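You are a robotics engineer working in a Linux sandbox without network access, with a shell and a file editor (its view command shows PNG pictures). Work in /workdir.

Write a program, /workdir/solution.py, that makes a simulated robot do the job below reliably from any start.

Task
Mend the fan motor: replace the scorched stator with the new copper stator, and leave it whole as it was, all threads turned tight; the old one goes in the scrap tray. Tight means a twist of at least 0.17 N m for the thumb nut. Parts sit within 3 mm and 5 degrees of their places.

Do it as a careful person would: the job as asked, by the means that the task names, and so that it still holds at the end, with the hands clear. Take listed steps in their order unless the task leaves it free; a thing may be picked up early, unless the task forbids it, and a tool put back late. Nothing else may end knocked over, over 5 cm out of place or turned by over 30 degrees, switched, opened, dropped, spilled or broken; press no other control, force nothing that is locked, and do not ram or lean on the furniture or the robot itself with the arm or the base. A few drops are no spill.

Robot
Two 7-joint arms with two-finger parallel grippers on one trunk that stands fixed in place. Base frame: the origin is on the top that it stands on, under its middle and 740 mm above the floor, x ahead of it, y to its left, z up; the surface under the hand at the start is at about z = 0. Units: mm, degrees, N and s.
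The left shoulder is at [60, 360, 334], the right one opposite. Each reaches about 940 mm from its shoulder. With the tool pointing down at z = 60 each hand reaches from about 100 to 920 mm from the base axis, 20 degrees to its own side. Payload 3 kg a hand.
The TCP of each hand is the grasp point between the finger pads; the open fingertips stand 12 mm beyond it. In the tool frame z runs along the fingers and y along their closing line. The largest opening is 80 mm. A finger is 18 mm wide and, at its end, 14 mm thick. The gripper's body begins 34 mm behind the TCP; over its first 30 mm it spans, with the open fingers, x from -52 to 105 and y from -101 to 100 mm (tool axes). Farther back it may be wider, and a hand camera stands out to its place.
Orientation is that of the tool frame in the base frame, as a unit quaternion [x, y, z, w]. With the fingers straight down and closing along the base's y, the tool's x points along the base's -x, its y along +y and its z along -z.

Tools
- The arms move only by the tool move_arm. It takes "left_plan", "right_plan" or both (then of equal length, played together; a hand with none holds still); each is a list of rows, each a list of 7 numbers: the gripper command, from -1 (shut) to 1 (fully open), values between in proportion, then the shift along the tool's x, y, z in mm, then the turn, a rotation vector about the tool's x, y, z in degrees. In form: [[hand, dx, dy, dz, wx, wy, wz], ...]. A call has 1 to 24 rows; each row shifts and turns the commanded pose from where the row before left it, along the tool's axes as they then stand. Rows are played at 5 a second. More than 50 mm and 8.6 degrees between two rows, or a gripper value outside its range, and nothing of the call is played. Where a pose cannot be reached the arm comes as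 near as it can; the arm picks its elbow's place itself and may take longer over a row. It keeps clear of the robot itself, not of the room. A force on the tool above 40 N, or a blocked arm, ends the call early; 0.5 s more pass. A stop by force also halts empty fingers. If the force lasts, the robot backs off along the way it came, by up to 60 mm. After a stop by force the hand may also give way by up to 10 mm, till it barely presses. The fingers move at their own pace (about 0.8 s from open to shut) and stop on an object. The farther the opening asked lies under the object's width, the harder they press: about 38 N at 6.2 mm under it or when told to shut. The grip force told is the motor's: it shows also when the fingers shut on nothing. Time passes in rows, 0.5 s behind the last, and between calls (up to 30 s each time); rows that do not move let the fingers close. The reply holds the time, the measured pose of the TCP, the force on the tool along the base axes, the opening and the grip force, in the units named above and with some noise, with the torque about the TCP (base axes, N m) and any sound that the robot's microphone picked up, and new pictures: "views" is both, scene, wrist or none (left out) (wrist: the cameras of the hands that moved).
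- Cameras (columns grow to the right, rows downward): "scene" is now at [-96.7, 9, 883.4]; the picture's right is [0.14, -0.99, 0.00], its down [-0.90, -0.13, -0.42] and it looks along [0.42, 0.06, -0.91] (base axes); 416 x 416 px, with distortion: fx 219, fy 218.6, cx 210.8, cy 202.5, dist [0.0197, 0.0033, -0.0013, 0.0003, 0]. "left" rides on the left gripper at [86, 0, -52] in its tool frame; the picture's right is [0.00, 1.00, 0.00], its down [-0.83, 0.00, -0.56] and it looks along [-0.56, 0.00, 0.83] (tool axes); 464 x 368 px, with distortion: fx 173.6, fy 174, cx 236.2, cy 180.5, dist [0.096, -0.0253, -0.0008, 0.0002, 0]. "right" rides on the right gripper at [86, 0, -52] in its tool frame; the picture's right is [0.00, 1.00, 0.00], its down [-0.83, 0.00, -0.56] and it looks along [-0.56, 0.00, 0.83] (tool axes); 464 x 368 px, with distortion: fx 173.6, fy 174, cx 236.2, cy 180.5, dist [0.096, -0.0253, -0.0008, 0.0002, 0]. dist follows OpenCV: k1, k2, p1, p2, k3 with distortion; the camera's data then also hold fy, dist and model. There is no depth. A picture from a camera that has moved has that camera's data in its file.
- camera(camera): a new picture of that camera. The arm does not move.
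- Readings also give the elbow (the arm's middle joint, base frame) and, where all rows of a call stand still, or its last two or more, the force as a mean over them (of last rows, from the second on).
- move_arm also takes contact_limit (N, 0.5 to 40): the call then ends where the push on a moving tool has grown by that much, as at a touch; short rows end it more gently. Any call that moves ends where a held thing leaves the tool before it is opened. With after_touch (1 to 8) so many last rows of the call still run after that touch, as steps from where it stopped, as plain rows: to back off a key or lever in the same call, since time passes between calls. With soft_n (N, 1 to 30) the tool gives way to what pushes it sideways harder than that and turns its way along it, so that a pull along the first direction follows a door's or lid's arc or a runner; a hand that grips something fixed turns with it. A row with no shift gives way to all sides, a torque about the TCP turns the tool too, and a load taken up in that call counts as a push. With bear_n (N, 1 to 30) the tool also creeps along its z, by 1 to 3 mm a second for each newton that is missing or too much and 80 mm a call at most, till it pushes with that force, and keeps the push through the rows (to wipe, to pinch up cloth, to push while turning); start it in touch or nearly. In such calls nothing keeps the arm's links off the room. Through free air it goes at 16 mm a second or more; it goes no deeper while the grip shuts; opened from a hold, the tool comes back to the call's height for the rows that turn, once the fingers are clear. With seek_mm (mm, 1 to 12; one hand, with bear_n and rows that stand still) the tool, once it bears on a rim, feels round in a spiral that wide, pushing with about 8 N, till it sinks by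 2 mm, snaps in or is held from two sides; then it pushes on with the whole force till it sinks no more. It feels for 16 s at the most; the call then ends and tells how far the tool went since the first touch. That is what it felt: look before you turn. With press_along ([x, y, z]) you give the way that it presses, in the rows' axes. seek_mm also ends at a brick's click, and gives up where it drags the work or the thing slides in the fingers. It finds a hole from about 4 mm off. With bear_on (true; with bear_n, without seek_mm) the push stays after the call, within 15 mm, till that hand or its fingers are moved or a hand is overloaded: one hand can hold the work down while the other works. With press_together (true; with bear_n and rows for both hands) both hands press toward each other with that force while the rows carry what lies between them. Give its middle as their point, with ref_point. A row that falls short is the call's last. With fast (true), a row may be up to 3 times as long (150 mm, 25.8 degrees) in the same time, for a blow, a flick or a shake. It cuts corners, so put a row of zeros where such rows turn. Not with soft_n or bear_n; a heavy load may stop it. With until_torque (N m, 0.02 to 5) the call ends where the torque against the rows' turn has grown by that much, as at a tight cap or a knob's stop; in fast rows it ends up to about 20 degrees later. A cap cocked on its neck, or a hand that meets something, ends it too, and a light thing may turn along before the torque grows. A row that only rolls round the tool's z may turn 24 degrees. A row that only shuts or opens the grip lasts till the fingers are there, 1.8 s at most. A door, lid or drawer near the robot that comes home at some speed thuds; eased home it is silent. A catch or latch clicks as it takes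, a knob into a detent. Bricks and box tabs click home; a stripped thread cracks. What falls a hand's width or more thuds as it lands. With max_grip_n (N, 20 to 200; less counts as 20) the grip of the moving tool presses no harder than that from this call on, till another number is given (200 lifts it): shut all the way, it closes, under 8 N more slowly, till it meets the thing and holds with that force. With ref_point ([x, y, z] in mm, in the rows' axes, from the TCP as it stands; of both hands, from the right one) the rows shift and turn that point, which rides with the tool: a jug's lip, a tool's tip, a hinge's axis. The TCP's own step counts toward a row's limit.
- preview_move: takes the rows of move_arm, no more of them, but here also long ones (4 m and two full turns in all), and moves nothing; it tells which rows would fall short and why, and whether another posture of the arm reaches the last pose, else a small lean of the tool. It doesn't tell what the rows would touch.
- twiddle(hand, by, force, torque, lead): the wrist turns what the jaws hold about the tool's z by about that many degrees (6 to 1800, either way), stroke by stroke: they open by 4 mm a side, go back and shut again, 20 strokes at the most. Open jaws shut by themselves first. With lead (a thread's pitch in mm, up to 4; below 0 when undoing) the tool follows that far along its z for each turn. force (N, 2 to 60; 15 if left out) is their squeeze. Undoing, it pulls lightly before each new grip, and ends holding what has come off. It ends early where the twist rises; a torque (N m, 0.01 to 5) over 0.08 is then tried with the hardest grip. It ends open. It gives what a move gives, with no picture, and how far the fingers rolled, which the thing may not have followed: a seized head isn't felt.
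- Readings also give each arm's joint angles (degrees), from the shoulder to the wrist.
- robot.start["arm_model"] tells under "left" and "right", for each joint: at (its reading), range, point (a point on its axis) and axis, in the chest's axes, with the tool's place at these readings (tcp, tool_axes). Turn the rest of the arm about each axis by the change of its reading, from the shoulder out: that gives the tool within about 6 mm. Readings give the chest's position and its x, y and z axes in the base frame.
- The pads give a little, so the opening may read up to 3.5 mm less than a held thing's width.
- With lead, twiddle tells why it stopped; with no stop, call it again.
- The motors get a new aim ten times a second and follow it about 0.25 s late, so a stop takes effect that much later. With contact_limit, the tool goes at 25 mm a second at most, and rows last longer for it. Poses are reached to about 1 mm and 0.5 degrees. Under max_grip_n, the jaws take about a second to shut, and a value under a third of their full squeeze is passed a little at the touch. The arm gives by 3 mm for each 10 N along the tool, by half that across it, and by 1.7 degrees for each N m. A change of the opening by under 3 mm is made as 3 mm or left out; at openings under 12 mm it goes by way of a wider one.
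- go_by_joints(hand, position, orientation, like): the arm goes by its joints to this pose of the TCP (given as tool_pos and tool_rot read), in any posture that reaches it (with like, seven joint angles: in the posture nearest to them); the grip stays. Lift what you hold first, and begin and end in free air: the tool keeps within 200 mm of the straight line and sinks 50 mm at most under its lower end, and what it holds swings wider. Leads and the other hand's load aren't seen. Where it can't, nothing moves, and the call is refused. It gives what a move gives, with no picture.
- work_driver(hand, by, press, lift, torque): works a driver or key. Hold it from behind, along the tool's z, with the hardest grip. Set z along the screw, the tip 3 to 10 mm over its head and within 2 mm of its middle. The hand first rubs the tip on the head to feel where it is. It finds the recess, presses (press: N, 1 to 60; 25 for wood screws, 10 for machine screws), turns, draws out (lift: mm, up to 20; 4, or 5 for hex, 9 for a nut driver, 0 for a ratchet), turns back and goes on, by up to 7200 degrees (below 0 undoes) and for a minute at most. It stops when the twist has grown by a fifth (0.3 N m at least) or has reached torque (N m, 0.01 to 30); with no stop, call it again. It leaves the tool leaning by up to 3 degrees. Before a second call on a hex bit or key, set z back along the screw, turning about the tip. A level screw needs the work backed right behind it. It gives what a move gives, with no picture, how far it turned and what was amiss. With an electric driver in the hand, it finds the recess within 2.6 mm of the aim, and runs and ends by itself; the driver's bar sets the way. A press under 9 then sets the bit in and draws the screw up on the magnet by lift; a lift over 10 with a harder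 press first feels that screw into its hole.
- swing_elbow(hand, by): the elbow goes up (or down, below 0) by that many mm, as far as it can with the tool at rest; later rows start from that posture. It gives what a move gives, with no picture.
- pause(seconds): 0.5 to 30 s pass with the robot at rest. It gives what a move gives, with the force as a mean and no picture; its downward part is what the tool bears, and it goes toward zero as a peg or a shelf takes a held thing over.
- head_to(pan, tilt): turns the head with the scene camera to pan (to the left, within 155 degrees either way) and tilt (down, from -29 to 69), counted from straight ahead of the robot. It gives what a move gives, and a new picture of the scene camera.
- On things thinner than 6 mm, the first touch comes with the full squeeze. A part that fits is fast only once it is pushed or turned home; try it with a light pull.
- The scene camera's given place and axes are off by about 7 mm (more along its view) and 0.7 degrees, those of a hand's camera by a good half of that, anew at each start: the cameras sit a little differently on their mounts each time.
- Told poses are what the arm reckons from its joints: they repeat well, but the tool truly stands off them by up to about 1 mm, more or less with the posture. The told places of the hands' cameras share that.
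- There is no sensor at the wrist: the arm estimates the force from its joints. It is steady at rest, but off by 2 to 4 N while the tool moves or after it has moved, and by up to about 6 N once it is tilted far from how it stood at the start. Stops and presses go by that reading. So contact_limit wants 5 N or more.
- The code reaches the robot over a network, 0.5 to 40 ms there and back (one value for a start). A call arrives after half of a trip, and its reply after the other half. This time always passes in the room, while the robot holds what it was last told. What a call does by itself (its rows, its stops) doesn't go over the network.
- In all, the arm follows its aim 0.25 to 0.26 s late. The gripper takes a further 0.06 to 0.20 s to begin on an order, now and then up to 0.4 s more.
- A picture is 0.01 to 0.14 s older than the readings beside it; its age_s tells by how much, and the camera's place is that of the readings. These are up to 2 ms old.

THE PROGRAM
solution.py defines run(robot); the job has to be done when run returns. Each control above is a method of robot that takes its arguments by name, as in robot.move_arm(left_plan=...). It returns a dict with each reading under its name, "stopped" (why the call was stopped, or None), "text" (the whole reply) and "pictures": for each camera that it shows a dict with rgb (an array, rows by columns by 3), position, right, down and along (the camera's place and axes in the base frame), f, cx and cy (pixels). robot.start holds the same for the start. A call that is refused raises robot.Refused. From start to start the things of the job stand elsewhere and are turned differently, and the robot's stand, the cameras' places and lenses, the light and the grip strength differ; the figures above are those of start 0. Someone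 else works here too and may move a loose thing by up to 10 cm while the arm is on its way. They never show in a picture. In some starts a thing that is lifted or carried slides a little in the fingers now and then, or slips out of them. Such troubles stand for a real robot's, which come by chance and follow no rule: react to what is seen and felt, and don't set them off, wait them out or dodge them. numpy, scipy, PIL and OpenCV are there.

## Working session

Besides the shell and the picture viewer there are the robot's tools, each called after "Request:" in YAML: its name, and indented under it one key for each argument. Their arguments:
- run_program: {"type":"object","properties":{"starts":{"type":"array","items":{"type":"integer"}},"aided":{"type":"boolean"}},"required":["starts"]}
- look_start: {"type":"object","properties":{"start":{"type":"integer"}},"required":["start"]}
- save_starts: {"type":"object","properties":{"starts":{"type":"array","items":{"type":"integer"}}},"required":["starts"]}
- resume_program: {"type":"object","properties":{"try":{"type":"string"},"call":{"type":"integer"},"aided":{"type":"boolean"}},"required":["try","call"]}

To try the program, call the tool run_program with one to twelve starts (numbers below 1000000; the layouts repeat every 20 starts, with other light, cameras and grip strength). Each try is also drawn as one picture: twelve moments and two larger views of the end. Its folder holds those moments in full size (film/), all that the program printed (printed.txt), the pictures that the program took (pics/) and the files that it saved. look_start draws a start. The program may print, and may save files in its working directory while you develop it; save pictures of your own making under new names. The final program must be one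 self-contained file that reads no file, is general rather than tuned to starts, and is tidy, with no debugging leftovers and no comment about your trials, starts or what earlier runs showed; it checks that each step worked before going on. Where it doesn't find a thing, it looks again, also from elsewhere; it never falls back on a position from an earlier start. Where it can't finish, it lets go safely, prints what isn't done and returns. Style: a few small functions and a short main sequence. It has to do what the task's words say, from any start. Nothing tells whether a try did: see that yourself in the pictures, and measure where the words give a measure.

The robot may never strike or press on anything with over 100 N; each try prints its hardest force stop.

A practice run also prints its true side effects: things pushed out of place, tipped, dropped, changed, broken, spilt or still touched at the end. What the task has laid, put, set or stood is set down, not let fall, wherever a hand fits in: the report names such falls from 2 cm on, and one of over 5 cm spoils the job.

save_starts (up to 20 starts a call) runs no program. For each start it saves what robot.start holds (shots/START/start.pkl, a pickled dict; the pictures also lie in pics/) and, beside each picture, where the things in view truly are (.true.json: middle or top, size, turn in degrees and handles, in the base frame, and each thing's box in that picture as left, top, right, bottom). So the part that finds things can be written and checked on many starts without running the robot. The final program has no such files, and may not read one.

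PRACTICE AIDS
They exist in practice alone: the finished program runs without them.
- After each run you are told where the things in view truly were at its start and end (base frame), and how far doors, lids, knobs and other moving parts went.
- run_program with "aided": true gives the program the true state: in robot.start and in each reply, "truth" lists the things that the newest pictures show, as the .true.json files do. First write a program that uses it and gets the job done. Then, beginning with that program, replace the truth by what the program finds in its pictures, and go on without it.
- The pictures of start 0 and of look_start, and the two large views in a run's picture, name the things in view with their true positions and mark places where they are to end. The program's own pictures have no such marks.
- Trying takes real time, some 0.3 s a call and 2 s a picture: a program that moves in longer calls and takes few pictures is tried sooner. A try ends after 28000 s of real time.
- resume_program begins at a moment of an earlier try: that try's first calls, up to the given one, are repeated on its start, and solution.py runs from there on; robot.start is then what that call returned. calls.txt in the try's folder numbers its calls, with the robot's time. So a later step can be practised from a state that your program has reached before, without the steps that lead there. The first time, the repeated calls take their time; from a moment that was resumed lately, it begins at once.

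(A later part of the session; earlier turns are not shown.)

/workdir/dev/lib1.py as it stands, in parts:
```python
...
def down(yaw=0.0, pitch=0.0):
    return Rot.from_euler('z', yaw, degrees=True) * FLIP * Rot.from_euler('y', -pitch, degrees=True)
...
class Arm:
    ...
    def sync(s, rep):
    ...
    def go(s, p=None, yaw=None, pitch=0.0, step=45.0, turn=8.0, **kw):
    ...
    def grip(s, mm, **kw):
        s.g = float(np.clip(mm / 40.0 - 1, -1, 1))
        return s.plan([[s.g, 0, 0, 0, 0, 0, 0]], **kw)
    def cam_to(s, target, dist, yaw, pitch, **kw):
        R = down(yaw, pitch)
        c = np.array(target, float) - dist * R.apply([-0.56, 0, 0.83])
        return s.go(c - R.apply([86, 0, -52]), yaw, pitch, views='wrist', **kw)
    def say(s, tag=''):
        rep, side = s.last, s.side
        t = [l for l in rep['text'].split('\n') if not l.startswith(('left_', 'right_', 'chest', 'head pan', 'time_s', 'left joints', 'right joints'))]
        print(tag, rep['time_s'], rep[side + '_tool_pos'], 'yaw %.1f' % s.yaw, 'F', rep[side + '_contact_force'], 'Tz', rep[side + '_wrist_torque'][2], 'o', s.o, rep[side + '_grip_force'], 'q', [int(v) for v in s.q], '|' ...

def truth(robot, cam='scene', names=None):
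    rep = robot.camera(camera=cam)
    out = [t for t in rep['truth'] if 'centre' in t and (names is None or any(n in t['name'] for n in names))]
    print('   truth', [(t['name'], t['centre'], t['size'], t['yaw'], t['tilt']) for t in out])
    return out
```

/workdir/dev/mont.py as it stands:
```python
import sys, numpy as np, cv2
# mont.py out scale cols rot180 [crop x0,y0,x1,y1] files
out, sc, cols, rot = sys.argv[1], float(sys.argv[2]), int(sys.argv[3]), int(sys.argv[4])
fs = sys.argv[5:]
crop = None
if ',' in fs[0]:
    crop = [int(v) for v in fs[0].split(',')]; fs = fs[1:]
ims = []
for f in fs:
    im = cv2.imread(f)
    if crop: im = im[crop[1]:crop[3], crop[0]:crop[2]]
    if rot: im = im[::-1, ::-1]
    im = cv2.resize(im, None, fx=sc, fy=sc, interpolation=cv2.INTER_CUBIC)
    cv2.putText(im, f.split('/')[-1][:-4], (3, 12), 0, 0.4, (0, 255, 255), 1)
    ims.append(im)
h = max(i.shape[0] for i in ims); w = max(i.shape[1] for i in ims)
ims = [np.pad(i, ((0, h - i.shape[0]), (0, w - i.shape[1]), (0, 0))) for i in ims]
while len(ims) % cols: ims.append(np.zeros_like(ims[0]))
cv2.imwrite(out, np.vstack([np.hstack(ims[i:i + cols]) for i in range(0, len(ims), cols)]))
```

```bash
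cd /workdir; head -12 runs/005_start0/printed.txt | cut -c1-330; tail -n1 runs/005_start0/calls.txt; cat > dev/e5.py <<'EOF'
def run(robot):
    L = Arm(robot, 'left'); A = Arm(robot, 'right')
    A.go([286, 174, 150], views='wrist'); A.go([286, 174, 150], 90)
    A.go([200, -55, 150], 90); A.go([200, -55, 22], 90)
    A.go([200, -55, 5], contact_limit=6); A.say('down')
    A.grip(60); A.go([200, -55, 170])
    M = np.array([255, 140, 0.])
    L.go([300, 380, 260], -131 + 0, 0)
    A.go(M + [0, 0, 170], 49, views='wrist')
    A.go(M + [0, 0, 97], step=20); A.go(M + [0, 0, 97], views='wrist'); A.grip(0, max_grip_n=200, views='wrist'); A.say('bracket')
    A.go(M + [0, 0, 120], step=5, views='wrist'); A.say()
    A.go(M + [0, 0, 150], step=5, views='wrist'); A.say()
    A.go(M + [0, 0, 190], views='wrist'); truth(robot, 'right', ['brac', 'base', 'rotor'])
    # side views with the left camera
    L.cam_to(M + [0, 0, 130], 230, -41, 40); L.say('L')
    L.go([300, 400, 300], -41, 0)
    A.go([370, 45, 190], 0); A.go([370, 45, 50]); A.go([370, 45, 30], contact_limit=6); A.say('bracket down')
    A.grip(60, views='wrist'); A.go([370, 45, 170]); truth(robot, 'right', ['brac', 'base', 'rotor'])
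    for yaw, pitch, dist in ((49, 0, 150), (139, 0, 150), (139, -34, 170), (139, 30, 170), (49, 30, 170)):
        A.cam_to(M + [0, 0, 90], dist, yaw, pitch)
EOF
cat dev/lib1.py dev/e5.py > solution.py
```

```text
start 219.8 [221.7, 102.3, 139.6] yaw 299.5 F [-0.9, -1.4, 0.0] Tz -0.03 o 21.7 36.9 q [-4, 35, 73, 135, -51, 46, -193] | ['taken']
 228.5 [200.5, -9.5, 25.1] yaw 90.3 F [-2.3, -0.6, 1.2] Tz 0.18 o 21.7 36.9 q [41, 20, 16, 154, -43, 8, 10] | 
down 229.9 [200.3, -9.3, 13.2] yaw 90.2 F [-1.9, 0.5, 0.7] Tz -0.01 o 21.7 37.5 q [45, 22, 12, 153, -46, 6, 13] | ["stopped in row 1 (right hand): the force on the tool changed by as much as was asked; the commanded pose now lies on the row's line, as far along as the tool got"]
   truth [('thumb nut', [286.0, 175.0, 101.0], [24.0, 24.0, 14.0], -132.0, 0), ('thumb nut', [200.0, -10.0, 7.0], [24.0, 24.0, 14.0], -112.0, 0)]
nut2 239.1 [286.0, 175.3, 108.4] yaw 199.8 F [-0.2, -0.1, 0.3] Tz 0.23 o 39.7 0.1 q [26, 32, 40, 119, -32, 39, -110] | 
shut 246.4 [286.4, 174.3, 108.2] yaw 0.0 F [0.1, -1.3, 0.3] Tz 0.02 o 23.2 37.8 q [61, 25, 5, 120, -4, 34, 70] | 
turned 249.0 [286.7, 174.8, 108.3] yaw 240.5 F [0.8, 1.4, -2.5] Tz 0.01 o 23.1 37.7 q [20, 36, 47, 118, -40, 42, -146] | 
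   truth [('motor base', [254.0, 139.0, 52.0], [124.0, 92.0, 104.0], -132.0, 0), ('thumb nut', [286.0, 175.0, 102.0], [24.0, 24.0, 14.0], 109.0, 0), ('thumb nut', [200.0, -10.0, 7.0], [24.0, 24.0, 14.0], -112.0, 0)]
shut 254.5 [286.3, 174.9, 109.0] yaw -0.1 F [-0.2, -1.0, -0.5] Tz -0.19 o 21.9 22.7 q [60, 25, 6, 120, -4, 34, 70] | 
turned 257.0 [286.3, 175.4, 109.2] yaw 240.4 F [0.7, -2.1, -4.6] Tz 0.07 o 21.9 22.3 q [20, 36, 47, 118, -40, 43, -146] | 
shut 262.5 [285.3, 175.3, 110.1] yaw 0.1 F [-1.6, 0.1, 1.8] Tz -0.07 o 23.2 22.2 q [60, 24, 6, 120, -4, 34, 70] | 
turned 265.0 [285.0, 174.8, 110.5] yaw 240.5 F [1.8, -5.7, -0.6] Tz 0.04 o 21.9 20.6 q [20, 36, 48, 118, -40, 43, -146] | 
95 329.7 s camera
```

Request:
resume_program:
  try: "runs/005_start0"
  call: 95
  aided: true

```text
start 0: the program ran to its end; ended at 376 s after 29 calls; force stops 0; side effects: none; picture: runs/006_start0/film.png
truly, at the start (base frame, mm): motor base middle [255.0, 141.0, 52.0], turned -132.0 degrees; copper stator middle [314.0, -30.0, 20.0], turned 19.0 degrees; bearing bracket middle [255.0, 141.0, 82.0], turned -132.0 degrees; thumb nut middle [287.0, 176.0, 101.0], turned -132.0 degrees; thumb nut middle [223.0, 105.0, 101.0], turned -132.0 degrees; scorched stator middle [255.0, 141.0, 47.0], turned -132.0 degrees; scrap top [290.0, -170.0, 4.0], turned -90.0 degrees; fan motor leaflet middle [558.0, 180.0, 133.0], turned -100.0 degrees; rotor block middle [360.0, 270.0, 10.0], turned -90.0 degrees; scrap tray middle [290.0, -170.0, 11.0], turned -90.0 degrees
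truly, at the end (base frame, mm): motor base middle [255.0, 140.0, 52.0], turned -131.0 degrees; copper stator middle [314.0, -30.0, 20.0], turned 19.0 degrees; rotor middle [255.0, 140.0, 71.0], turned -131.0 degrees; thrust collar middle [255.0, 139.0, 82.0], turned -131.0 degrees; bearing bracket middle [370.0, 45.0, 25.0], turned -180.0 degrees; thumb nut middle [200.0, -55.0, 7.0], turned -157.0 degrees; thumb nut middle [200.0, -10.0, 7.0], turned -112.0 degrees; scorched stator middle [255.0, 140.0, 47.0], turned -131.0 degrees; rotor block middle [360.0, 270.0, 10.0], turned -90.0 degrees; scrap tray middle [290.0, -170.0, 11.0], turned -90.0 degrees; fan motor leaflet middle [558.0, 180.0, 133.0], turned -100.0 degrees
down 339.0 [199.7, -55.1, 13.7] yaw 90.0 F [0.3, -1.6, 3.8] Tz -0.09 o 21.9 22.9 q [55, 19, 0, 160, -39, 0, 5] | ["stopped in row 1 (right hand): the force on the tool changed by as much as was asked; the commanded pose now lies on the row's line, as far along as the tool got"]
bracket 348.9 [254.6, 140.0, 96.8] yaw 48.8 F [-0.5, -1.5, -0.2] Tz -0.04 o 39.8 38.5 q [39, 23, 27, 129, -20, 31, 34] | 
 350.4 [255.6, 139.5, 119.8] yaw 48.8 F [1.5, 1.4, -1.3] Tz -0.01 o 39.8 38.1 q [38, 20, 29, 129, -18, 33, 32] | 
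 352.4 [254.4, 139.8, 149.5] yaw 48.8 F [-0.3, 0.2, -2.3] Tz -0.07 o 39.8 37.7 q [36, 16, 31, 130, -15, 36, 30] | 
   truth [('motor base', [255.0, 140.0, 52.0], [124.0, 92.0, 104.0], -131.0, 0), ('rotor', [255.0, 140.0, 71.0], [44.0, 44.0, 106.0], -131.0, 0), ('bearing bracket', [255.0, 140.0, 176.0], [120.0, 40.0, 49.0], -131.0, 0), ('rotor block', [360.0, 270.0, 10.0], [70.0, 70.0, 20.0], -90.0, 0)]
L 354.3 [279.2, 356.1, 252.5] yaw -117.3 F [0.0, 0.7, 0.9] Tz 0.08 o 80.0 0.2 q [44, -86, -52, 173, -46, 88, -77] | ["left hand out of reach, approached as far as the arm can: row 3 (row 3: the arm would meet the robot's body; short by 17.0 mm and 8.0 degrees)"]
bracket down 361.6 [370.0, 45.3, 39.1] yaw 0.3 F [-0.2, -0.9, 0.9] Tz -0.01 o 39.8 38.4 q [34, 27, 15, 133, -19, 21, 65] | ["stopped in row 1 (right hand): the force on the tool changed by as much as was asked; the commanded pose now lies on the row's line, as far along as the tool got"]
   truth [('motor base', [255.0, 140.0, 52.0], [124.0, 92.0, 104.0], -131.0, 0), ('rotor', [255.0, 140.0, 71.0], [44.0, 44.0, 106.0], -131.0, 0), ('bearing bracket', [370.0, 45.0, 25.0], [120.0, 40.0, 49.0], -180.0, 0), ('rotor block', [360.0, 270.0, 10.0], [70.0, 70.0, 20.0], -90.0, 0)]
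```

```bash
cd /workdir; P=runs/006_start0/pics; ls $P/*.png | tr '\n' ' '; cut -c1-260 runs/006_start0/printed.txt;  tail -n1 runs/006_start0/calls.txt
```

```text
runs/006_start0/pics/115_right.png runs/006_start0/pics/116_right.png runs/006_start0/pics/125_right.png runs/006_start0/pics/127_right.png runs/006_start0/pics/128_right.png runs/006_start0/pics/129_right.png runs/006_start0/pics/130_right.png runs/006_start0/pics/131_right.png runs/006_start0/pics/132_right.png runs/006_start0/pics/133_left.png runs/006_start0/pics/139_right.png runs/006_start0/pics/141_right.png runs/006_start0/pics/142_right.png runs/006_start0/pics/143_right.png runs/006_start0/pics/144_right.png runs/006_start0/pics/145_right.png runs/006_start0/pics/146_right.png down 339.0 [199.7, -55.1, 13.7] yaw 90.0 F [0.3, -1.6, 3.8] Tz -0.09 o 21.9 22.9 q [55, 19, 0, 160, -39, 0, 5] | ["stopped in row 1 (right hand): the force on the tool changed by as much as was asked; the commanded pose now lies on the row's line, as far along
bracket 348.9 [254.6, 140.0, 96.8] yaw 48.8 F [-0.5, -1.5, -0.2] Tz -0.04 o 39.8 38.5 q [39, 23, 27, 129, -20, 31, 34] | 
 350.4 [255.6, 139.5, 119.8] yaw 48.8 F [1.5, 1.4, -1.3] Tz -0.01 o 39.8 38.1 q [38, 20, 29, 129, -18, 33, 32] | 
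 352.4 [254.4, 139.8, 149.5] yaw 48.8 F [-0.3, 0.2, -2.3] Tz -0.07 o 39.8 37.7 q [36, 16, 31, 130, -15, 36, 30] | 
   truth [('motor base', [255.0, 140.0, 52.0], [124.0, 92.0, 104.0], -131.0, 0), ('rotor', [255.0, 140.0, 71.0], [44.0, 44.0, 106.0], -131.0, 0), ('bearing bracket', [255.0, 140.0, 176.0], [120.0, 40.0, 49.0], -131.0, 0), ('rotor block', [360.0, 270.0, 10.0], 
L 354.3 [279.2, 356.1, 252.5] yaw -117.3 F [0.0, 0.7, 0.9] Tz 0.08 o 80.0 0.2 q [44, -86, -52, 173, -46, 88, -77] | ["left hand out of reach, approached as far as the arm can: row 3 (row 3: the arm would meet the robot's body; short by 17.0 mm and 8.0 degrees)
bracket down 361.6 [370.0, 45.3, 39.1] yaw 0.3 F [-0.2, -0.9, 0.9] Tz -0.01 o 39.8 38.4 q [34, 27, 15, 133, -19, 21, 65] | ["stopped in row 1 (right hand): the force on the tool changed by as much as was asked; the commanded pose now lies on the row's line, as
   truth [('motor base', [255.0, 140.0, 52.0], [124.0, 92.0, 104.0], -131.0, 0), ('rotor', [255.0, 140.0, 71.0], [44.0, 44.0, 106.0], -131.0, 0), ('bearing bracket', [370.0, 45.0, 25.0], [120.0, 40.0, 49.0], -180.0, 0), ('rotor block', [360.0, 270.0, 10.0], [7
124 375.6 s move_arm
```

```bash
cd /workdir; P=runs/006_start0/pics; python3 dev/mont.py pics/m.png 2 4 1 136,110,336,340 $P/{116,125,128,129,130,131,139}_right.png $P/{142,143,144,145,146}_right.png
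```

```text
(no output)
```

View /workdir/pics/m.png

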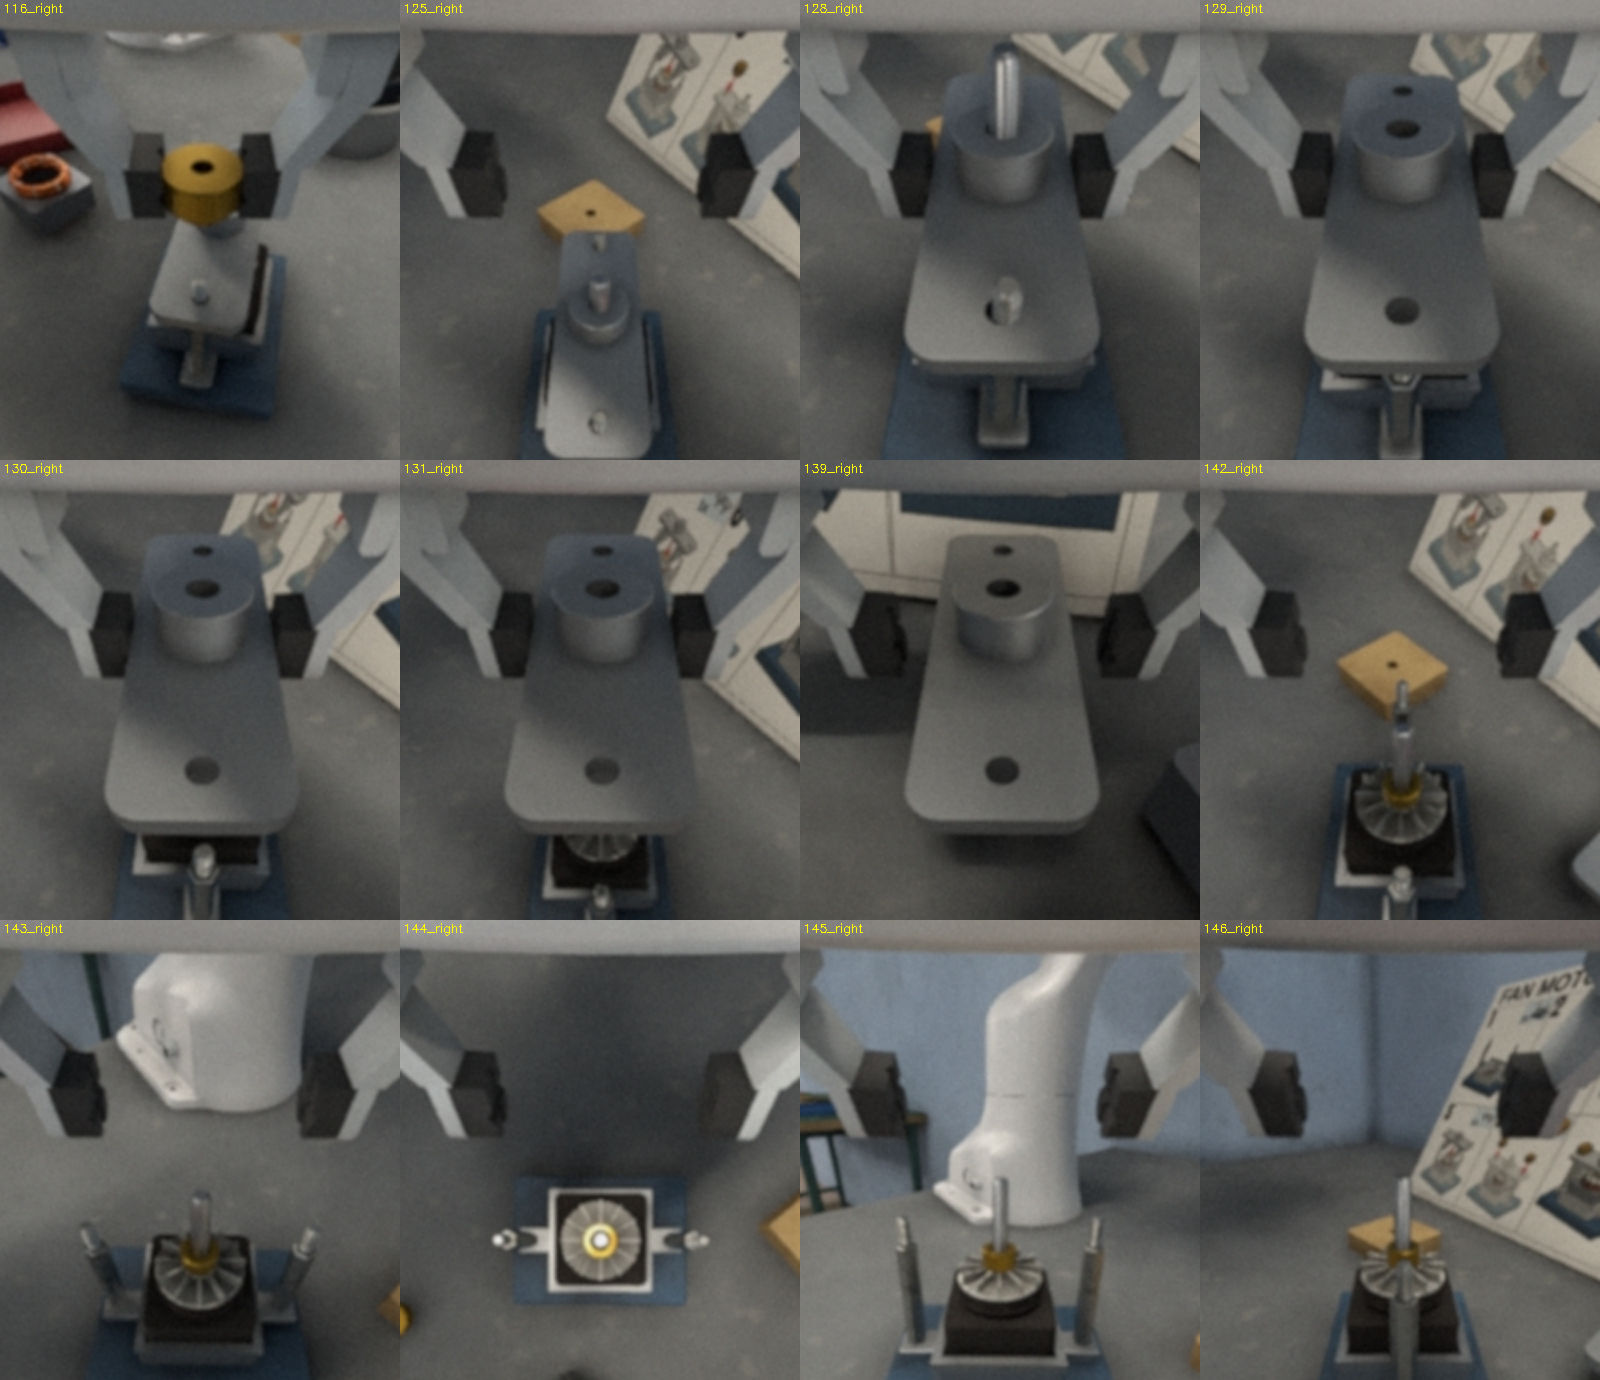

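```bash
cd /workdir; cat > dev/e6.py <<'EOF'
def run(robot):
    L = Arm(robot, 'left'); A = Arm(robot, 'right')
    L.go([330, 480, 330], -40, 0)
    M = np.array([255, 139.5, 0.]); B = np.array([360, 270, 0.])
    A.go(M + [0, 0, 190], 49, 0); A.go(M + [0, 0, 190], 139); A.grip(30)
    A.go(M + [0, 0, 112], step=20); A.go(M + [0, 0, 112], views='wrist'); A.grip(0, max_grip_n=200, views='wrist'); A.say('rotor')
    A.go(M + [0, 0, 150], step=8, views='wrist'); A.say()
    A.go(M + [0, 0, 215], step=10, views='wrist'); truth(robot, 'right', ['collar', 'base', 'rotor'])
    A.go(B + [0, 0, 215], 90); A.go(B + [0, 0, 150], 90, views='wrist')
    L.cam_to(B + [0, 0, 60], 200, -60, 30); L.say('L'); L.go([330, 520, 330], -40, 0)
    A.go(B + [0, 0, 120], 90); A.go(B + [0, 0, 120], 90, views='wrist'); A.say()
    A.go(B + [0, 0, 85], contact_limit=6, views='wrist'); A.say('in block')
    A.grip(30, views='wrist'); A.go(B + [0, 0, 170], views='wrist'); truth(robot, 'right', ['collar', 'base', 'rotor'])
    A.grip(80)
    A.go(M + [0, 0, 170], 49, views='wrist'); A.go(M + [0, 0, 70], step=20, contact_limit=10); A.go(M + [0, 0, 56], contact_limit=6, views='wrist'); A.say('stator')
    A.grip(0, views='wrist'); A.say()
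    A.go(M + [0, 0, 80], step=8, views='wrist'); A.say()
    A.go(M + [0, 0, 160], step=10, views='wrist'); truth(robot, 'right', ['base', 'stator'])
    T = np.array([290, -170, 0.])
    A.go(T + [0, 0, 160], 0); A.go(T + [0, 0, 50], 0); A.say();  A.go(T + [0, 0, 20], contact_limit=6); A.say('tray')
    A.grip(80); A.go(T + [0, 0, 170], views='wrist'); truth(robot, 'right', ['base', 'stator'])
    for yaw, pitch, dist in ((49, 0, 160), (139, 0, 160), (139, -34, 190), (139, 30, 170), (49, 30, 170)):
        A.cam_to(M + [0, 0, 50], dist, yaw, pitch)
    A.go([314, -30, 200], 49, 0)
    A.cam_to([314, -30, 20], 170, 109, 35); A.say()
    A.go([314, -30, 200], 49, 0)
EOF
cat dev/lib1.py dev/e6.py > solution.py
```

```text
(no output)
```

Request:
resume_program:
  try: "runs/006_start0"
  call: 124
  aided: true

```text
start 0: the program ran to its end; ended at 424 s after 42 calls; force stops 0; side effects: none; picture: runs/007_start0/film.png
truly, at the start (base frame, mm): motor base middle [255.0, 141.0, 52.0], turned -132.0 degrees; copper stator middle [314.0, -30.0, 20.0], turned 19.0 degrees; bearing bracket middle [255.0, 141.0, 82.0], turned -132.0 degrees; thumb nut middle [287.0, 176.0, 101.0], turned -132.0 degrees; thumb nut middle [223.0, 105.0, 101.0], turned -132.0 degrees; scorched stator middle [255.0, 141.0, 47.0], turned -132.0 degrees; scrap top [290.0, -170.0, 4.0], turned -90.0 degrees; fan motor leaflet middle [558.0, 180.0, 133.0], turned -100.0 degrees; rotor block middle [360.0, 270.0, 10.0], turned -90.0 degrees; scrap tray middle [290.0, -170.0, 11.0], turned -90.0 degrees
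truly, at the end (base frame, mm): motor base middle [255.0, 140.0, 52.0], turned -131.0 degrees; copper stator middle [314.0, -30.0, 20.0], turned 19.0 degrees; rotor middle [256.0, 137.0, 71.0], turned -131.0 degrees; thrust collar middle [257.0, 136.0, 82.0], turned -131.0 degrees; bearing bracket middle [370.0, 45.0, 25.0], turned -180.0 degrees; thumb nut middle [200.0, -55.0, 7.0], turned -157.0 degrees; thumb nut middle [200.0, -10.0, 7.0], turned -112.0 degrees; scorched stator middle [255.0, 139.0, 47.0], turned -131.0 degrees; scrap top [290.0, -169.0, 4.0], turned -90.0 degrees; scrap tray middle [290.0, -169.0, 11.0], turned -90.0 degrees; fan motor leaflet middle [558.0, 180.0, 133.0], turned -100.0 degrees; rotor block middle [360.0, 270.0, 10.0], turned -90.0 degrees; primary coil middle [340.0, -405.0, 14.0], turned -90.0 degrees; primary coil middle [250.0, -405.0, 14.0], turned -90.0 degrees
0.0 0.0 q [32, -86, -65, 173, -59, 74, -24] | ["left hand out of reach, approached as far as the arm can: row 4 (row 4: the arm would meet the robot's body; short by 37.0 mm and 6.0 degrees)"]
 390.1 [248.5, 128.5, 159.6] yaw 59.9 F [-1.6, -1.3, 0.9] Tz -0.03 o 0.0 29.5 q [58, 26, 15, 106, 161, -32, -154] | ['right hand out of reach, approached as far as the arm can: row 1 (row 1: joint 5, 6 at its end (1 is at the shoulder); short by 34.0 mm and 6.0 degrees)']
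in block 390.9 [250.8, 131.8, 157.1] yaw 59.9 F [-1.8, -0.2, -0.4] Tz -0.07 o 0.0 29.7 q [58, 27, 15, 106, 161, -32, -154] | ['right hand out of reach, approached as far as the arm can: row 1 (row 1: joint 5, 6 at its end (1 is at the shoulder); short by 35.0 mm and 3.0 degrees)']
   truth [('motor base', [255.0, 140.0, 52.0], [124.0, 92.0, 104.0], -131.0, 0), ('rotor', [255.0, 140.0, 71.0], [44.0, 44.0, 106.0], -131.0, 0), ('thrust collar', [255.0, 139.0, 82.0], [18.0, 18.0, 10.0], -131.0, 0), ('rotor block', [360.0, 270.0, 10.0], [70.0, 70.0, 20.0], -90.0, 0)]
stator 396.7 [251.7, 131.3, 134.2] yaw 60.0 F [-0.4, 0.0, 0.2] Tz -0.17 o 79.9 0.0 q [60, 31, 13, 104, 163, -33, -155] | ['right hand out of reach, approached as far as the arm can: row 1 (row 1: joint 5, 6 at its end (1 is at the shoulder); short by 19.0 mm and 4.0 degrees)']
 398.3 [251.7, 131.3, 134.3] yaw 60.0 F [-1.0, -0.1, 1.3] Tz -0.18 o 0.0 29.5 q [60, 31, 13, 104, 163, -33, -155] | 
 399.0 [252.2, 132.2, 134.4] yaw 60.0 F [-0.5, 0.2, 8.5] Tz -0.18 o 0.0 29.4 q [60, 30, 13, 104, 162, -32, -155] | ['right hand out of reach, approached as far as the arm can: row 1 (row 1: joint 5, 6 at its end (1 is at the shoulder); short by 4.0 mm and 2.0 degrees)']
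   truth [('motor base', [255.0, 140.0, 52.0], [124.0, 92.0, 104.0], -131.0, 0), ('copper stator', [314.0, -30.0, 20.0], [56.0, 56.0, 40.0], 19.0, 0), ('scorched stator', [255.0, 140.0, 47.0], [56.0, 56.0, 40.0], -131.0, 0)]
 402.8 [289.6, -169.8, 48.9] yaw 0.1 F [-0.4, -2.0, -0.4] Tz -0.06 o 0.0 29.3 q [18, 22, 29, 144, 145, -18, -101] | 
tray 404.5 [290.7, -169.8, 20.3] yaw 0.2 F [-1.3, 0.4, 1.2] Tz 0.14 o 0.0 29.5 q [28, 26, 20, 143, 139, -14, -93] | 
   truth [('motor base', [255.0, 140.0, 52.0], [124.0, 92.0, 104.0], -131.0, 0), ('copper stator', [314.0, -30.0, 20.0], [56.0, 56.0, 40.0], 19.0, 0), ('scorched stator', [255.0, 139.0, 47.0], [56.0, 56.0, 40.0], -131.0, 0)]
 421.6 [332.6, -84.9, 86.7] yaw 108.5 F [0.3, 1.6, -0.3] Tz 0.08 o 80.0 0.2 q [109, 20, -68, 154, 91, 49, -147] |
```

```bash
cd /workdir; P=runs/007_start0/pics; ls $P | grep png | tr '\n' ' '; tail -n1 runs/007_start0/calls.txt
```

```text
148_right.png 154_right.png 155_right.png 156_right.png 157_right.png 158_right.png 160_right.png 162_left.png 165_right.png 166_right.png 167_right.png 168_right.png 169_right.png 171_right.png 173_right.png 174_right.png 175_right.png 176_right.png 177_right.png 182_right.png 184_right.png 185_right.png 186_right.png 187_right.png 188_right.png 189_right.png 191_right.png 166 424.1 s move_arm
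```

```bash
cd /workdir; cat > dev/layouts.py <<'EOF'
import json, numpy as np
def layout(s):
    d=json.load(open(f'/workdir/shots/{s}/pics/000_scene.true.json'))
    o={}
    for t in d['things']:
        n={'motor base':'motor','copper stator':'stator','scrap':'tray','scrap tray':'tray','rotor block':'block','fan motor leaflet':'leaf','primary coil':'coil'}.get(t['name'])
        if n and not (n=='coil' and n in o): o[n]=(*t.get('centre',t.get('top'))[:2],t['yaw'])
    return o
if __name__=='__main__':
  for s in range(20):
    o=layout(s); line=f'{s:2d} '
    for n in('motor','stator','tray','block'):
        if n not in o: line+=f'{n} ?  '; continue
        x,y,w=o[n]
        line+=f'{n[:2]}({x:.0f},{y:.0f}) L{np.hypot(x-60,y-360):.0f} R{np.hypot(x-60,y+360):.0f} | '
    x,y,w=o['leaf']; n=np.array([np.cos(np.radians(w+90)),np.sin(np.radians(w+90))])
    line+=' leafgap '+' '.join('%d'%((np.array([x,y])-o[k][:2])@n-96.5) for k in('motor','stator','block') if k in o)
    print(line)
EOF
python3 dev/layouts.py
```

```text
 0 mo(255,141) L293 R538 | st(314,-30) L465 R416 | tr(290,-170) L578 R298 | bl(360,270) L313 R698 |  leafgap 195 107 114
 1 mo(325,-93) L525 R376 | st(164,-1) L376 R374 | tr(170,-135) L507 R250 | bl(310,270) L266 R678 |  leafgap 143 301 145
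 2 mo(329,26) L429 R470 | st(203,-127) L508 R273 | tr(240,-270) L655 R201 | bl(310,170) L314 R586 |  leafgap 95 229 106
 3 mo(328,31) L424 R474 | st(190,109) L283 R487 | tr(112,-154) L517 R212 | bl(310,220) L287 R632 |  leafgap 108 247 129
 4 mo(350,82) L402 R529 | st(195,81) L310 R461 | tr(187,-114) L491 R277 | bl(360,270) L313 R698 |  leafgap 113 268 94
 5 mo(150,51) L322 R421 | st(298,-19) L448 R416 | tr(290,-170) L578 R298 | bl(360,270) L313 R698 |  leafgap 332 183 126
 6 mo(321,120) L355 R546 | st(328,-43) L484 R415 | tr(290,-170) L578 R298 | bl(360,270) L313 R698 |  leafgap 161 154 122
 7 mo(188,139) L255 R515 | st(295,-67) L487 R376 | tr(152,-163) L531 R217 | bl(360,170) L355 R609 |  leafgap 308 171 143
 8 mo(180,77) L307 R453 | st(393,-25) L509 R472 | tr(261,-87) L490 R339 | bl(360,270) L313 R698 |  leafgap 350 132 180
 9 mo(326,-10) L456 R440 | st(160,-42) L414 R333 | tr(240,-220) L607 R228 | bl(310,220) L287 R632 |  leafgap 132 296 160
10 mo(166,67) L312 R440 | st(324,26) L426 R468 | tr(290,-170) L578 R298 | bl(360,270) L313 R698 |  leafgap 257 94 101
11 mo(310,105) L357 R528 | st(184,-38) L417 R345 | tr(153,123) L255 R492 | bl(310,320) L253 R724 |  leafgap 119 237 130
12 mo(357,27) L446 R488 | st(137,230) L151 R595 | tr(290,-170) L578 R298 | bl(360,270) L313 R698 |  leafgap 156 383 161
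13 mo(247,115) L308 R510 | st(142,-125) L492 R249 | tr(296,-106) L522 R347 | bl(360,270) L313 R698 |  leafgap 212 365 70
14 mo(154,110) L267 R479 | st(295,-182) L591 R295 | tr(149,-122) L490 R254 | bl(360,170) L355 R609 |  leafgap 303 167 96
15 mo(200,91) L303 R472 | st(416,62) L464 R552 | tr(283,-85) L498 R354 | block ?   leafgap 287 69
16 mo(372,55) L436 R519 | st(136,179) L196 R544 | tr(186,35) L349 R415 | bl(360,270) L313 R698 |  leafgap 143 367 136
17 mo(317,25) L422 R463 | st(161,-116) L487 R264 | tr(290,-170) L578 R298 | bl(360,270) L313 R698 |  leafgap 155 293 142
18 mo(229,136) L281 R524 | st(417,77) L456 R564 | tr(290,-70) L488 R370 | bl(360,370) L300 R789 |  leafgap 266 73 156
19 mo(47,167) L193 R527 | st(144,1) L369 R371 | tr(240,-120) L513 R300 | bl(310,320) L253 R724 |  leafgap 357 266 89
```

```bash
cd /workdir; cat >> dev/lib1.py <<'EOF'

def nominal(side, p, yaw):
    sgn = 1 if side == 'left' else -1
    dx, dy = p[0] - 60, p[1] - 360 * sgn
    r, h = np.hypot(dx, dy) - 88, p[2] + 207 - 334
    d = np.clip(np.hypot(r, h), 213, 715); a, b = 326.6, 392.8
    q2 = np.degrees(np.arctan2(r, h) - np.arccos((a * a + d * d - b * b) / (2 * a * d))) - 14.6
    q4 = 180 - np.degrees(np.arccos((a * a + b * b - d * d) / (2 * a * b))) + 26.7
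    bearing = np.degrees(np.arctan2(dy, dx))
    return [float(v) for v in (-sgn * bearing, q2, 0, q4, 0, 180 - q2 - q4, sgn * (yaw - bearing))]

def reset(A, p, yaw):
    rep = A.r.go_by_joints(hand=A.side, position=[float(v) for v in p], orientation=[float(v) for v in down(yaw).as_quat()], like=nominal(A.side, p, yaw))
    A.sync(rep); A.say('reset'); print('   want', np.round(nominal(A.side, p, yaw)))
EOF
python3 - <<'EOF'
s=open('/workdir/dev/e6.py').read()
s=s.replace("""    A.go(M + [0, 0, 190], 49, 0); A.go(M + [0, 0, 190], 139); A.grip(30)
""","""    A.say('begin'); A.go(A.p + [0, 0, 90], A.yaw, A.pitch); reset(A, M + [0, 0, 250], 139); A.go(M + [0, 0, 190], 139); A.grip(30)
""").replace("""    L.cam_to(B + [0, 0, 60], 200, -60, 30); L.say('L'); L.go([330, 520, 330], -40, 0)
""","").replace("L.go([330, 480, 330], -40, 0)","L.go([380, 560, 330], -40, 0); reset(L, [380, 560, 330], 0)").replace("(139, 30, 170), (49, 30, 170)","(139, 20, 160), (49, 20, 160)").replace("""    A.go([314, -30, 200], 49, 0)
    A.cam_to([314, -30, 20], 170, 109, 35); A.say()
""","")
open('/workdir/dev/e6.py','w').write(s)
EOF
cat dev/lib1.py dev/e6.py > solution.py
```

```text
(no output)
```

Request:
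resume_program:
  try: "runs/006_start0"
  call: 124
  aided: true

```text
start 0: the program ran to its end; ended at 436 s after 40 calls; force stops 0; side effects: none; picture: runs/008_start0/film.png
truly, at the start (base frame, mm): motor base middle [255.0, 141.0, 52.0], turned -132.0 degrees; copper stator middle [314.0, -30.0, 20.0], turned 19.0 degrees; bearing bracket middle [255.0, 141.0, 82.0], turned -132.0 degrees; thumb nut middle [287.0, 176.0, 101.0], turned -132.0 degrees; thumb nut middle [223.0, 105.0, 101.0], turned -132.0 degrees; scorched stator middle [255.0, 141.0, 47.0], turned -132.0 degrees; scrap top [290.0, -170.0, 4.0], turned -90.0 degrees; fan motor leaflet middle [558.0, 180.0, 133.0], turned -100.0 degrees; rotor block middle [360.0, 270.0, 10.0], turned -90.0 degrees; scrap tray middle [290.0, -170.0, 11.0], turned -90.0 degrees
truly, at the end (base frame, mm): motor base middle [255.0, 140.0, 52.0], turned -131.0 degrees; copper stator middle [314.0, -30.0, 20.0], turned 19.0 degrees; rotor middle [359.0, 270.0, 55.0], turned 180.0 degrees; thrust collar middle [358.0, 270.0, 66.0], turned 179.0 degrees; bearing bracket middle [370.0, 45.0, 25.0], turned -180.0 degrees; thumb nut middle [200.0, -55.0, 7.0], turned -157.0 degrees; thumb nut middle [200.0, -10.0, 7.0], turned -112.0 degrees; scorched stator middle [291.0, -169.0, 24.0], turned 180.0 degrees; scrap top [290.0, -170.0, 4.0], turned -90.0 degrees; scrap tray middle [290.0, -170.0, 11.0], turned -90.0 degrees; fan motor leaflet middle [558.0, 180.0, 133.0], turned -100.0 degrees; rotor block middle [359.0, 270.0, 10.0], turned -90.0 degrees; primary coil middle [250.0, -405.0, 14.0], turned -90.0 degrees
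2, -0.5, 0.4] Tz 0.17 o 7.7 37.8 q [67, 19, 0, 130, 0, 30, -69] | 
 391.4 [254.6, 139.4, 150.8] yaw 139.0 F [-0.7, 0.0, -2.3] Tz -0.02 o 7.7 38.8 q [67, 13, 1, 130, 0, 35, -69] | 
   truth [('motor base', [255.0, 140.0, 52.0], [124.0, 92.0, 104.0], -131.0, 0), ('rotor', [254.0, 139.0, 174.0], [44.0, 44.0, 106.0], -131.0, 0), ('thrust collar', [254.0, 138.0, 185.0], [18.0, 18.0, 10.0], -131.0, 0), ('rotor block', [360.0, 270.0, 10.0], [70.0, 70.0, 20.0], -90.0, 0)]
 397.9 [359.6, 269.5, 119.4] yaw 89.8 F [-0.5, 0.4, -1.4] Tz -0.21 o 7.7 38.5 q [68, 40, -4, 91, 3, 48, -27] | 
in block 399.8 [359.6, 270.4, 96.1] yaw 89.8 F [0.9, 1.3, -1.2] Tz -0.05 o 7.7 38.0 q [69, 43, -5, 90, 5, 46, -28] | ["stopped in row 1 (right hand): the force on the tool changed by as much as was asked; the commanded pose now lies on the row's line, as far along as the tool got"]
   truth [('motor base', [255.0, 140.0, 52.0], [124.0, 92.0, 104.0], -131.0, 0), ('rotor', [359.0, 270.0, 55.0], [44.0, 44.0, 106.0], 180.0, 0), ('thrust collar', [358.0, 270.0, 66.0], [18.0, 18.0, 10.0], 179.0, 0), ('rotor block', [359.0, 270.0, 10.0], [70.0, 70.0, 20.0], -90.0, 0)]
stator 410.9 [255.8, 140.3, 59.6] yaw 48.9 F [-1.4, -0.3, 2.1] Tz -0.08 o 79.6 0.1 q [78, 26, -9, 129, 9, 24, 13] | ["stopped in row 1 (right hand): the force on the tool changed by as much as was asked; the commanded pose now lies on the row's line, as far along as the tool got"]
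 412.6 [255.4, 140.0, 59.7] yaw 48.9 F [-0.2, 0.2, -0.1] Tz -0.16 o 55.8 37.8 q [78, 26, -9, 129, 8, 24, 13] | 
 413.7 [255.0, 139.0, 79.5] yaw 48.9 F [-1.8, -0.8, -2.5] Tz -0.05 o 55.8 38.3 q [78, 23, -9, 129, 8, 27, 13] | 
   truth [('motor base', [255.0, 140.0, 52.0], [124.0, 92.0, 104.0], -131.0, 0), ('copper stator', [314.0, -30.0, 20.0], [56.0, 56.0, 40.0], 19.0, 0), ('scorched stator', [255.0, 139.0, 141.0], [56.0, 56.0, 40.0], -131.0, 1)]
 419.9 [291.3, -170.0, 50.6] yaw -0.2 F [0.2, -0.2, -2.7] Tz 0.04 o 55.6 36.8 q [70, 7, -19, 169, 39, 4, 11] | 
tray 421.1 [290.8, -169.6, 43.1] yaw -0.2 F [1.6, -2.1, -4.0] Tz 0.08 o 55.6 36.8 q [64, 10, -12, 168, 46, 2, 6] | ["stopped in row 1 (right hand): the force on the tool changed by as much as was asked; the commanded pose now lies on the row's line, as far along as the tool got"]
   truth [('motor base', [255.0, 140.0, 52.0], [124.0, 92.0, 104.0], -131.0, 0), ('copper stator', [314.0, -30.0, 20.0], [56.0, 56.0, 40.0], 19.0, 0), ('scorched stator', [291.0, -169.0, 24.0], [56.0, 56.0, 40.0], 180.0, 0)]
```

```bash
cd /workdir; P=runs/008_start0/pics; ls $P | grep png | tr '\n' ' '; tail -n1 runs/008_start0/calls.txt; head -9 runs/008_start0/printed.txt | cut -c1-300
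```

```text
149_right.png 157_right.png 158_right.png 159_right.png 160_right.png 162_right.png 164_right.png 166_right.png 167_right.png 168_right.png 169_right.png 170_right.png 172_right.png 174_right.png 175_right.png 176_right.png 177_right.png 179_right.png 184_right.png 185_right.png 186_right.png 187_right.png 188_right.png 189_right.png 190_right.png 164 436.4 s move_arm
reset 379.8 [379.5, 560.0, 329.9] yaw 0.1 F [-1.7, -2.9, 1.7] Tz 0.05 o 80.0 0.0 q [-31, -30, 0, 148, 0, 61, -32] | 
   want [-32. -30.   0. 149.   0.  61. -32.]
begin 375.6 [220.2, 99.6, 163.3] yaw 48.3 F [0.1, 1.4, 0.7] Tz 0.03 o 59.8 0.0 q [75, 13, 13, 138, 98, -21, -64] | 
reset 384.7 [255.4, 139.5, 250.3] yaw 139.0 F [-0.6, 1.6, 1.1] Tz -0.06 o 59.8 0.1 q [63, 3, 5, 126, 0, 49, -69] | 
   want [ 69.   4.   0. 127.   0.  49. -70.]
rotor 389.9 [255.5, 140.0, 111.3] yaw 139.0 F [-0.2, -0.5, 0.4] Tz 0.17 o 7.7 37.8 q [67, 19, 0, 130, 0, 30, -69] | 
 391.4 [254.6, 139.4, 150.8] yaw 139.0 F [-0.7, 0.0, -2.3] Tz -0.02 o 7.7 38.8 q [67, 13, 1, 130, 0, 35, -69] | 
   truth [('motor base', [255.0, 140.0, 52.0], [124.0, 92.0, 104.0], -131.0, 0), ('rotor', [254.0, 139.0, 174.0], [44.0, 44.0, 106.0], -131.0, 0), ('thrust collar', [254.0, 138.0, 185.0], [18.0, 18.0, 10.0], -131.0, 0), ('rotor block', [360.0, 270.0, 10.0], [70.0, 70.0, 20.0], -90.0, 0)]
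 397.9 [359.6, 269.5, 119.4] yaw 89.8 F [-0.5, 0.4, -1.4] Tz -0.21 o 7.7 38.5 q [68, 40, -4, 91, 3, 48, -27] | 
```

```bash
cd /workdir; P=runs/008_start0/pics; python3 dev/mont.py pics/m.png 1.8 5 1 146,80,326,340 $P/{158,160,164,166,169,172,174,176,177,184,186,187,188,189,190}_right.png
```

```text
(no output)
```

View /workdir/pics/m.png

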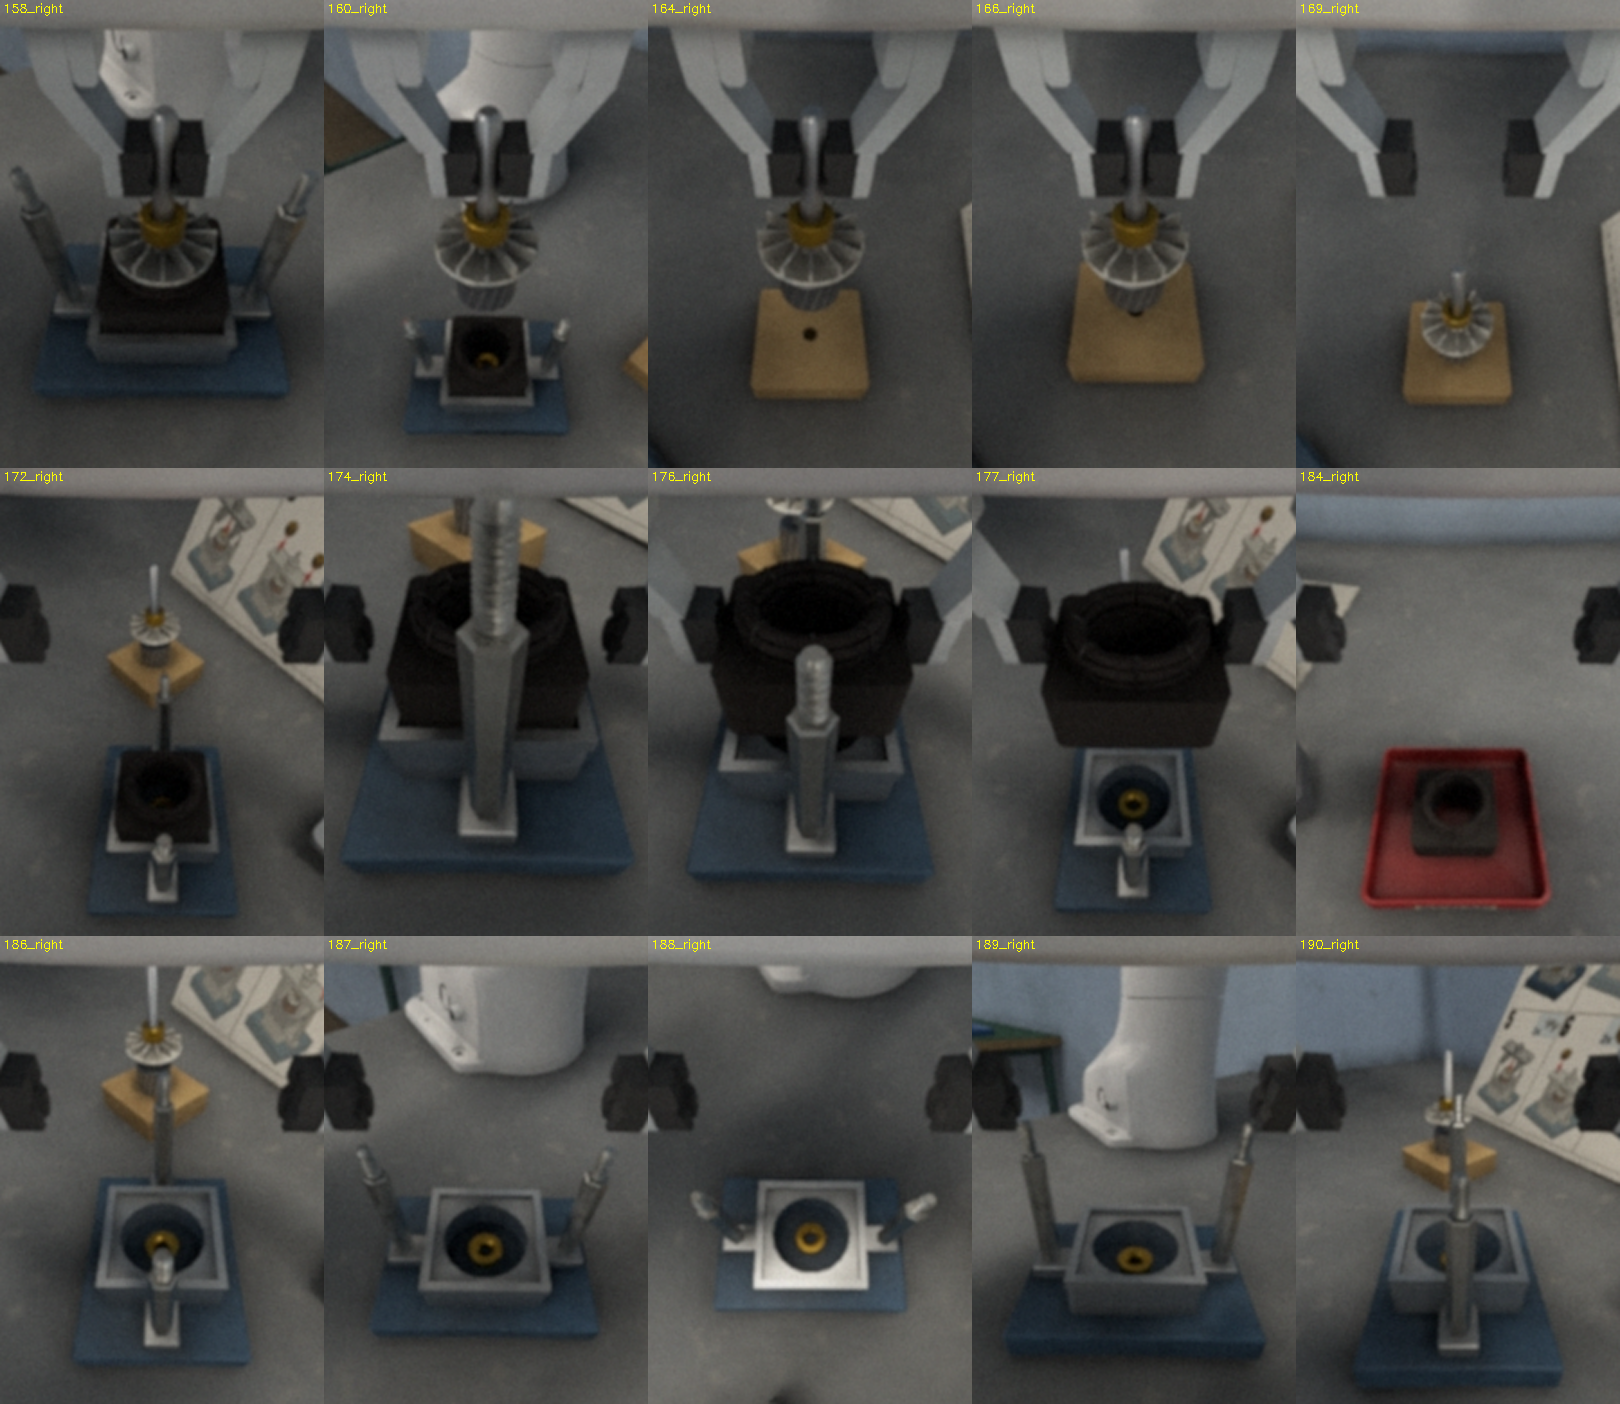

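```bash
cd /workdir; cat > dev/e7.py <<'EOF'
def run(robot):
    L = Arm(robot, 'left'); A = Arm(robot, 'right')
    M = np.array([255, 140, 0.]); B = np.array([359, 270, 0.]); S = np.array([314, -30, 0.])
    reset(A, M + [0, 0, 240], 49)
    u = np.array([np.cos(np.radians(49)), np.sin(np.radians(49)), 0])
    for off in (0, 5, 8, 11, -8):
        A.go(M - off * u + [0, 0, 75], 49, step=25); A.go(M - off * u + [0, 0, 70], 49)
        A.go(M - off * u + [0, 0, 44], contact_limit=7); A.say('off %d' % off)
        A.go(A.p + [0, 0, 15])
    A.go(M + [0, 0, 150]); A.go(S + [0, 0, 150], 19); A.go(S + [0, 0, 100], views='wrist'); A.go(S + [0, 0, 34], step=20); A.go(S + [0, 0, 34]); A.grip(0, views='wrist'); A.say('grip')
    for z in (55, 90, 160):
        A.go(S + [0, 0, z], step=10); A.say(); truth(robot, 'right', ['copper'])
    A.go(M + [0, 0, 160], 49); A.say(); truth(robot, 'right', ['copper', 'base'])
    A.go(M + [0, 0, 80], step=20); A.go(M + [0, 0, 80], views='wrist'); A.say(); truth(robot, 'right', ['copper', 'base'])
    A.go(M + [0, 0, 55], contact_limit=7, views='wrist'); A.say('in'); truth(robot, 'right', ['copper', 'base'])
    A.grip(80); A.go(M + [0, 0, 170], step=20); truth(robot, 'right', ['copper', 'base'])
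EOF
cat dev/lib1.py dev/e7.py > solution.py
```

```text
(no output)
```

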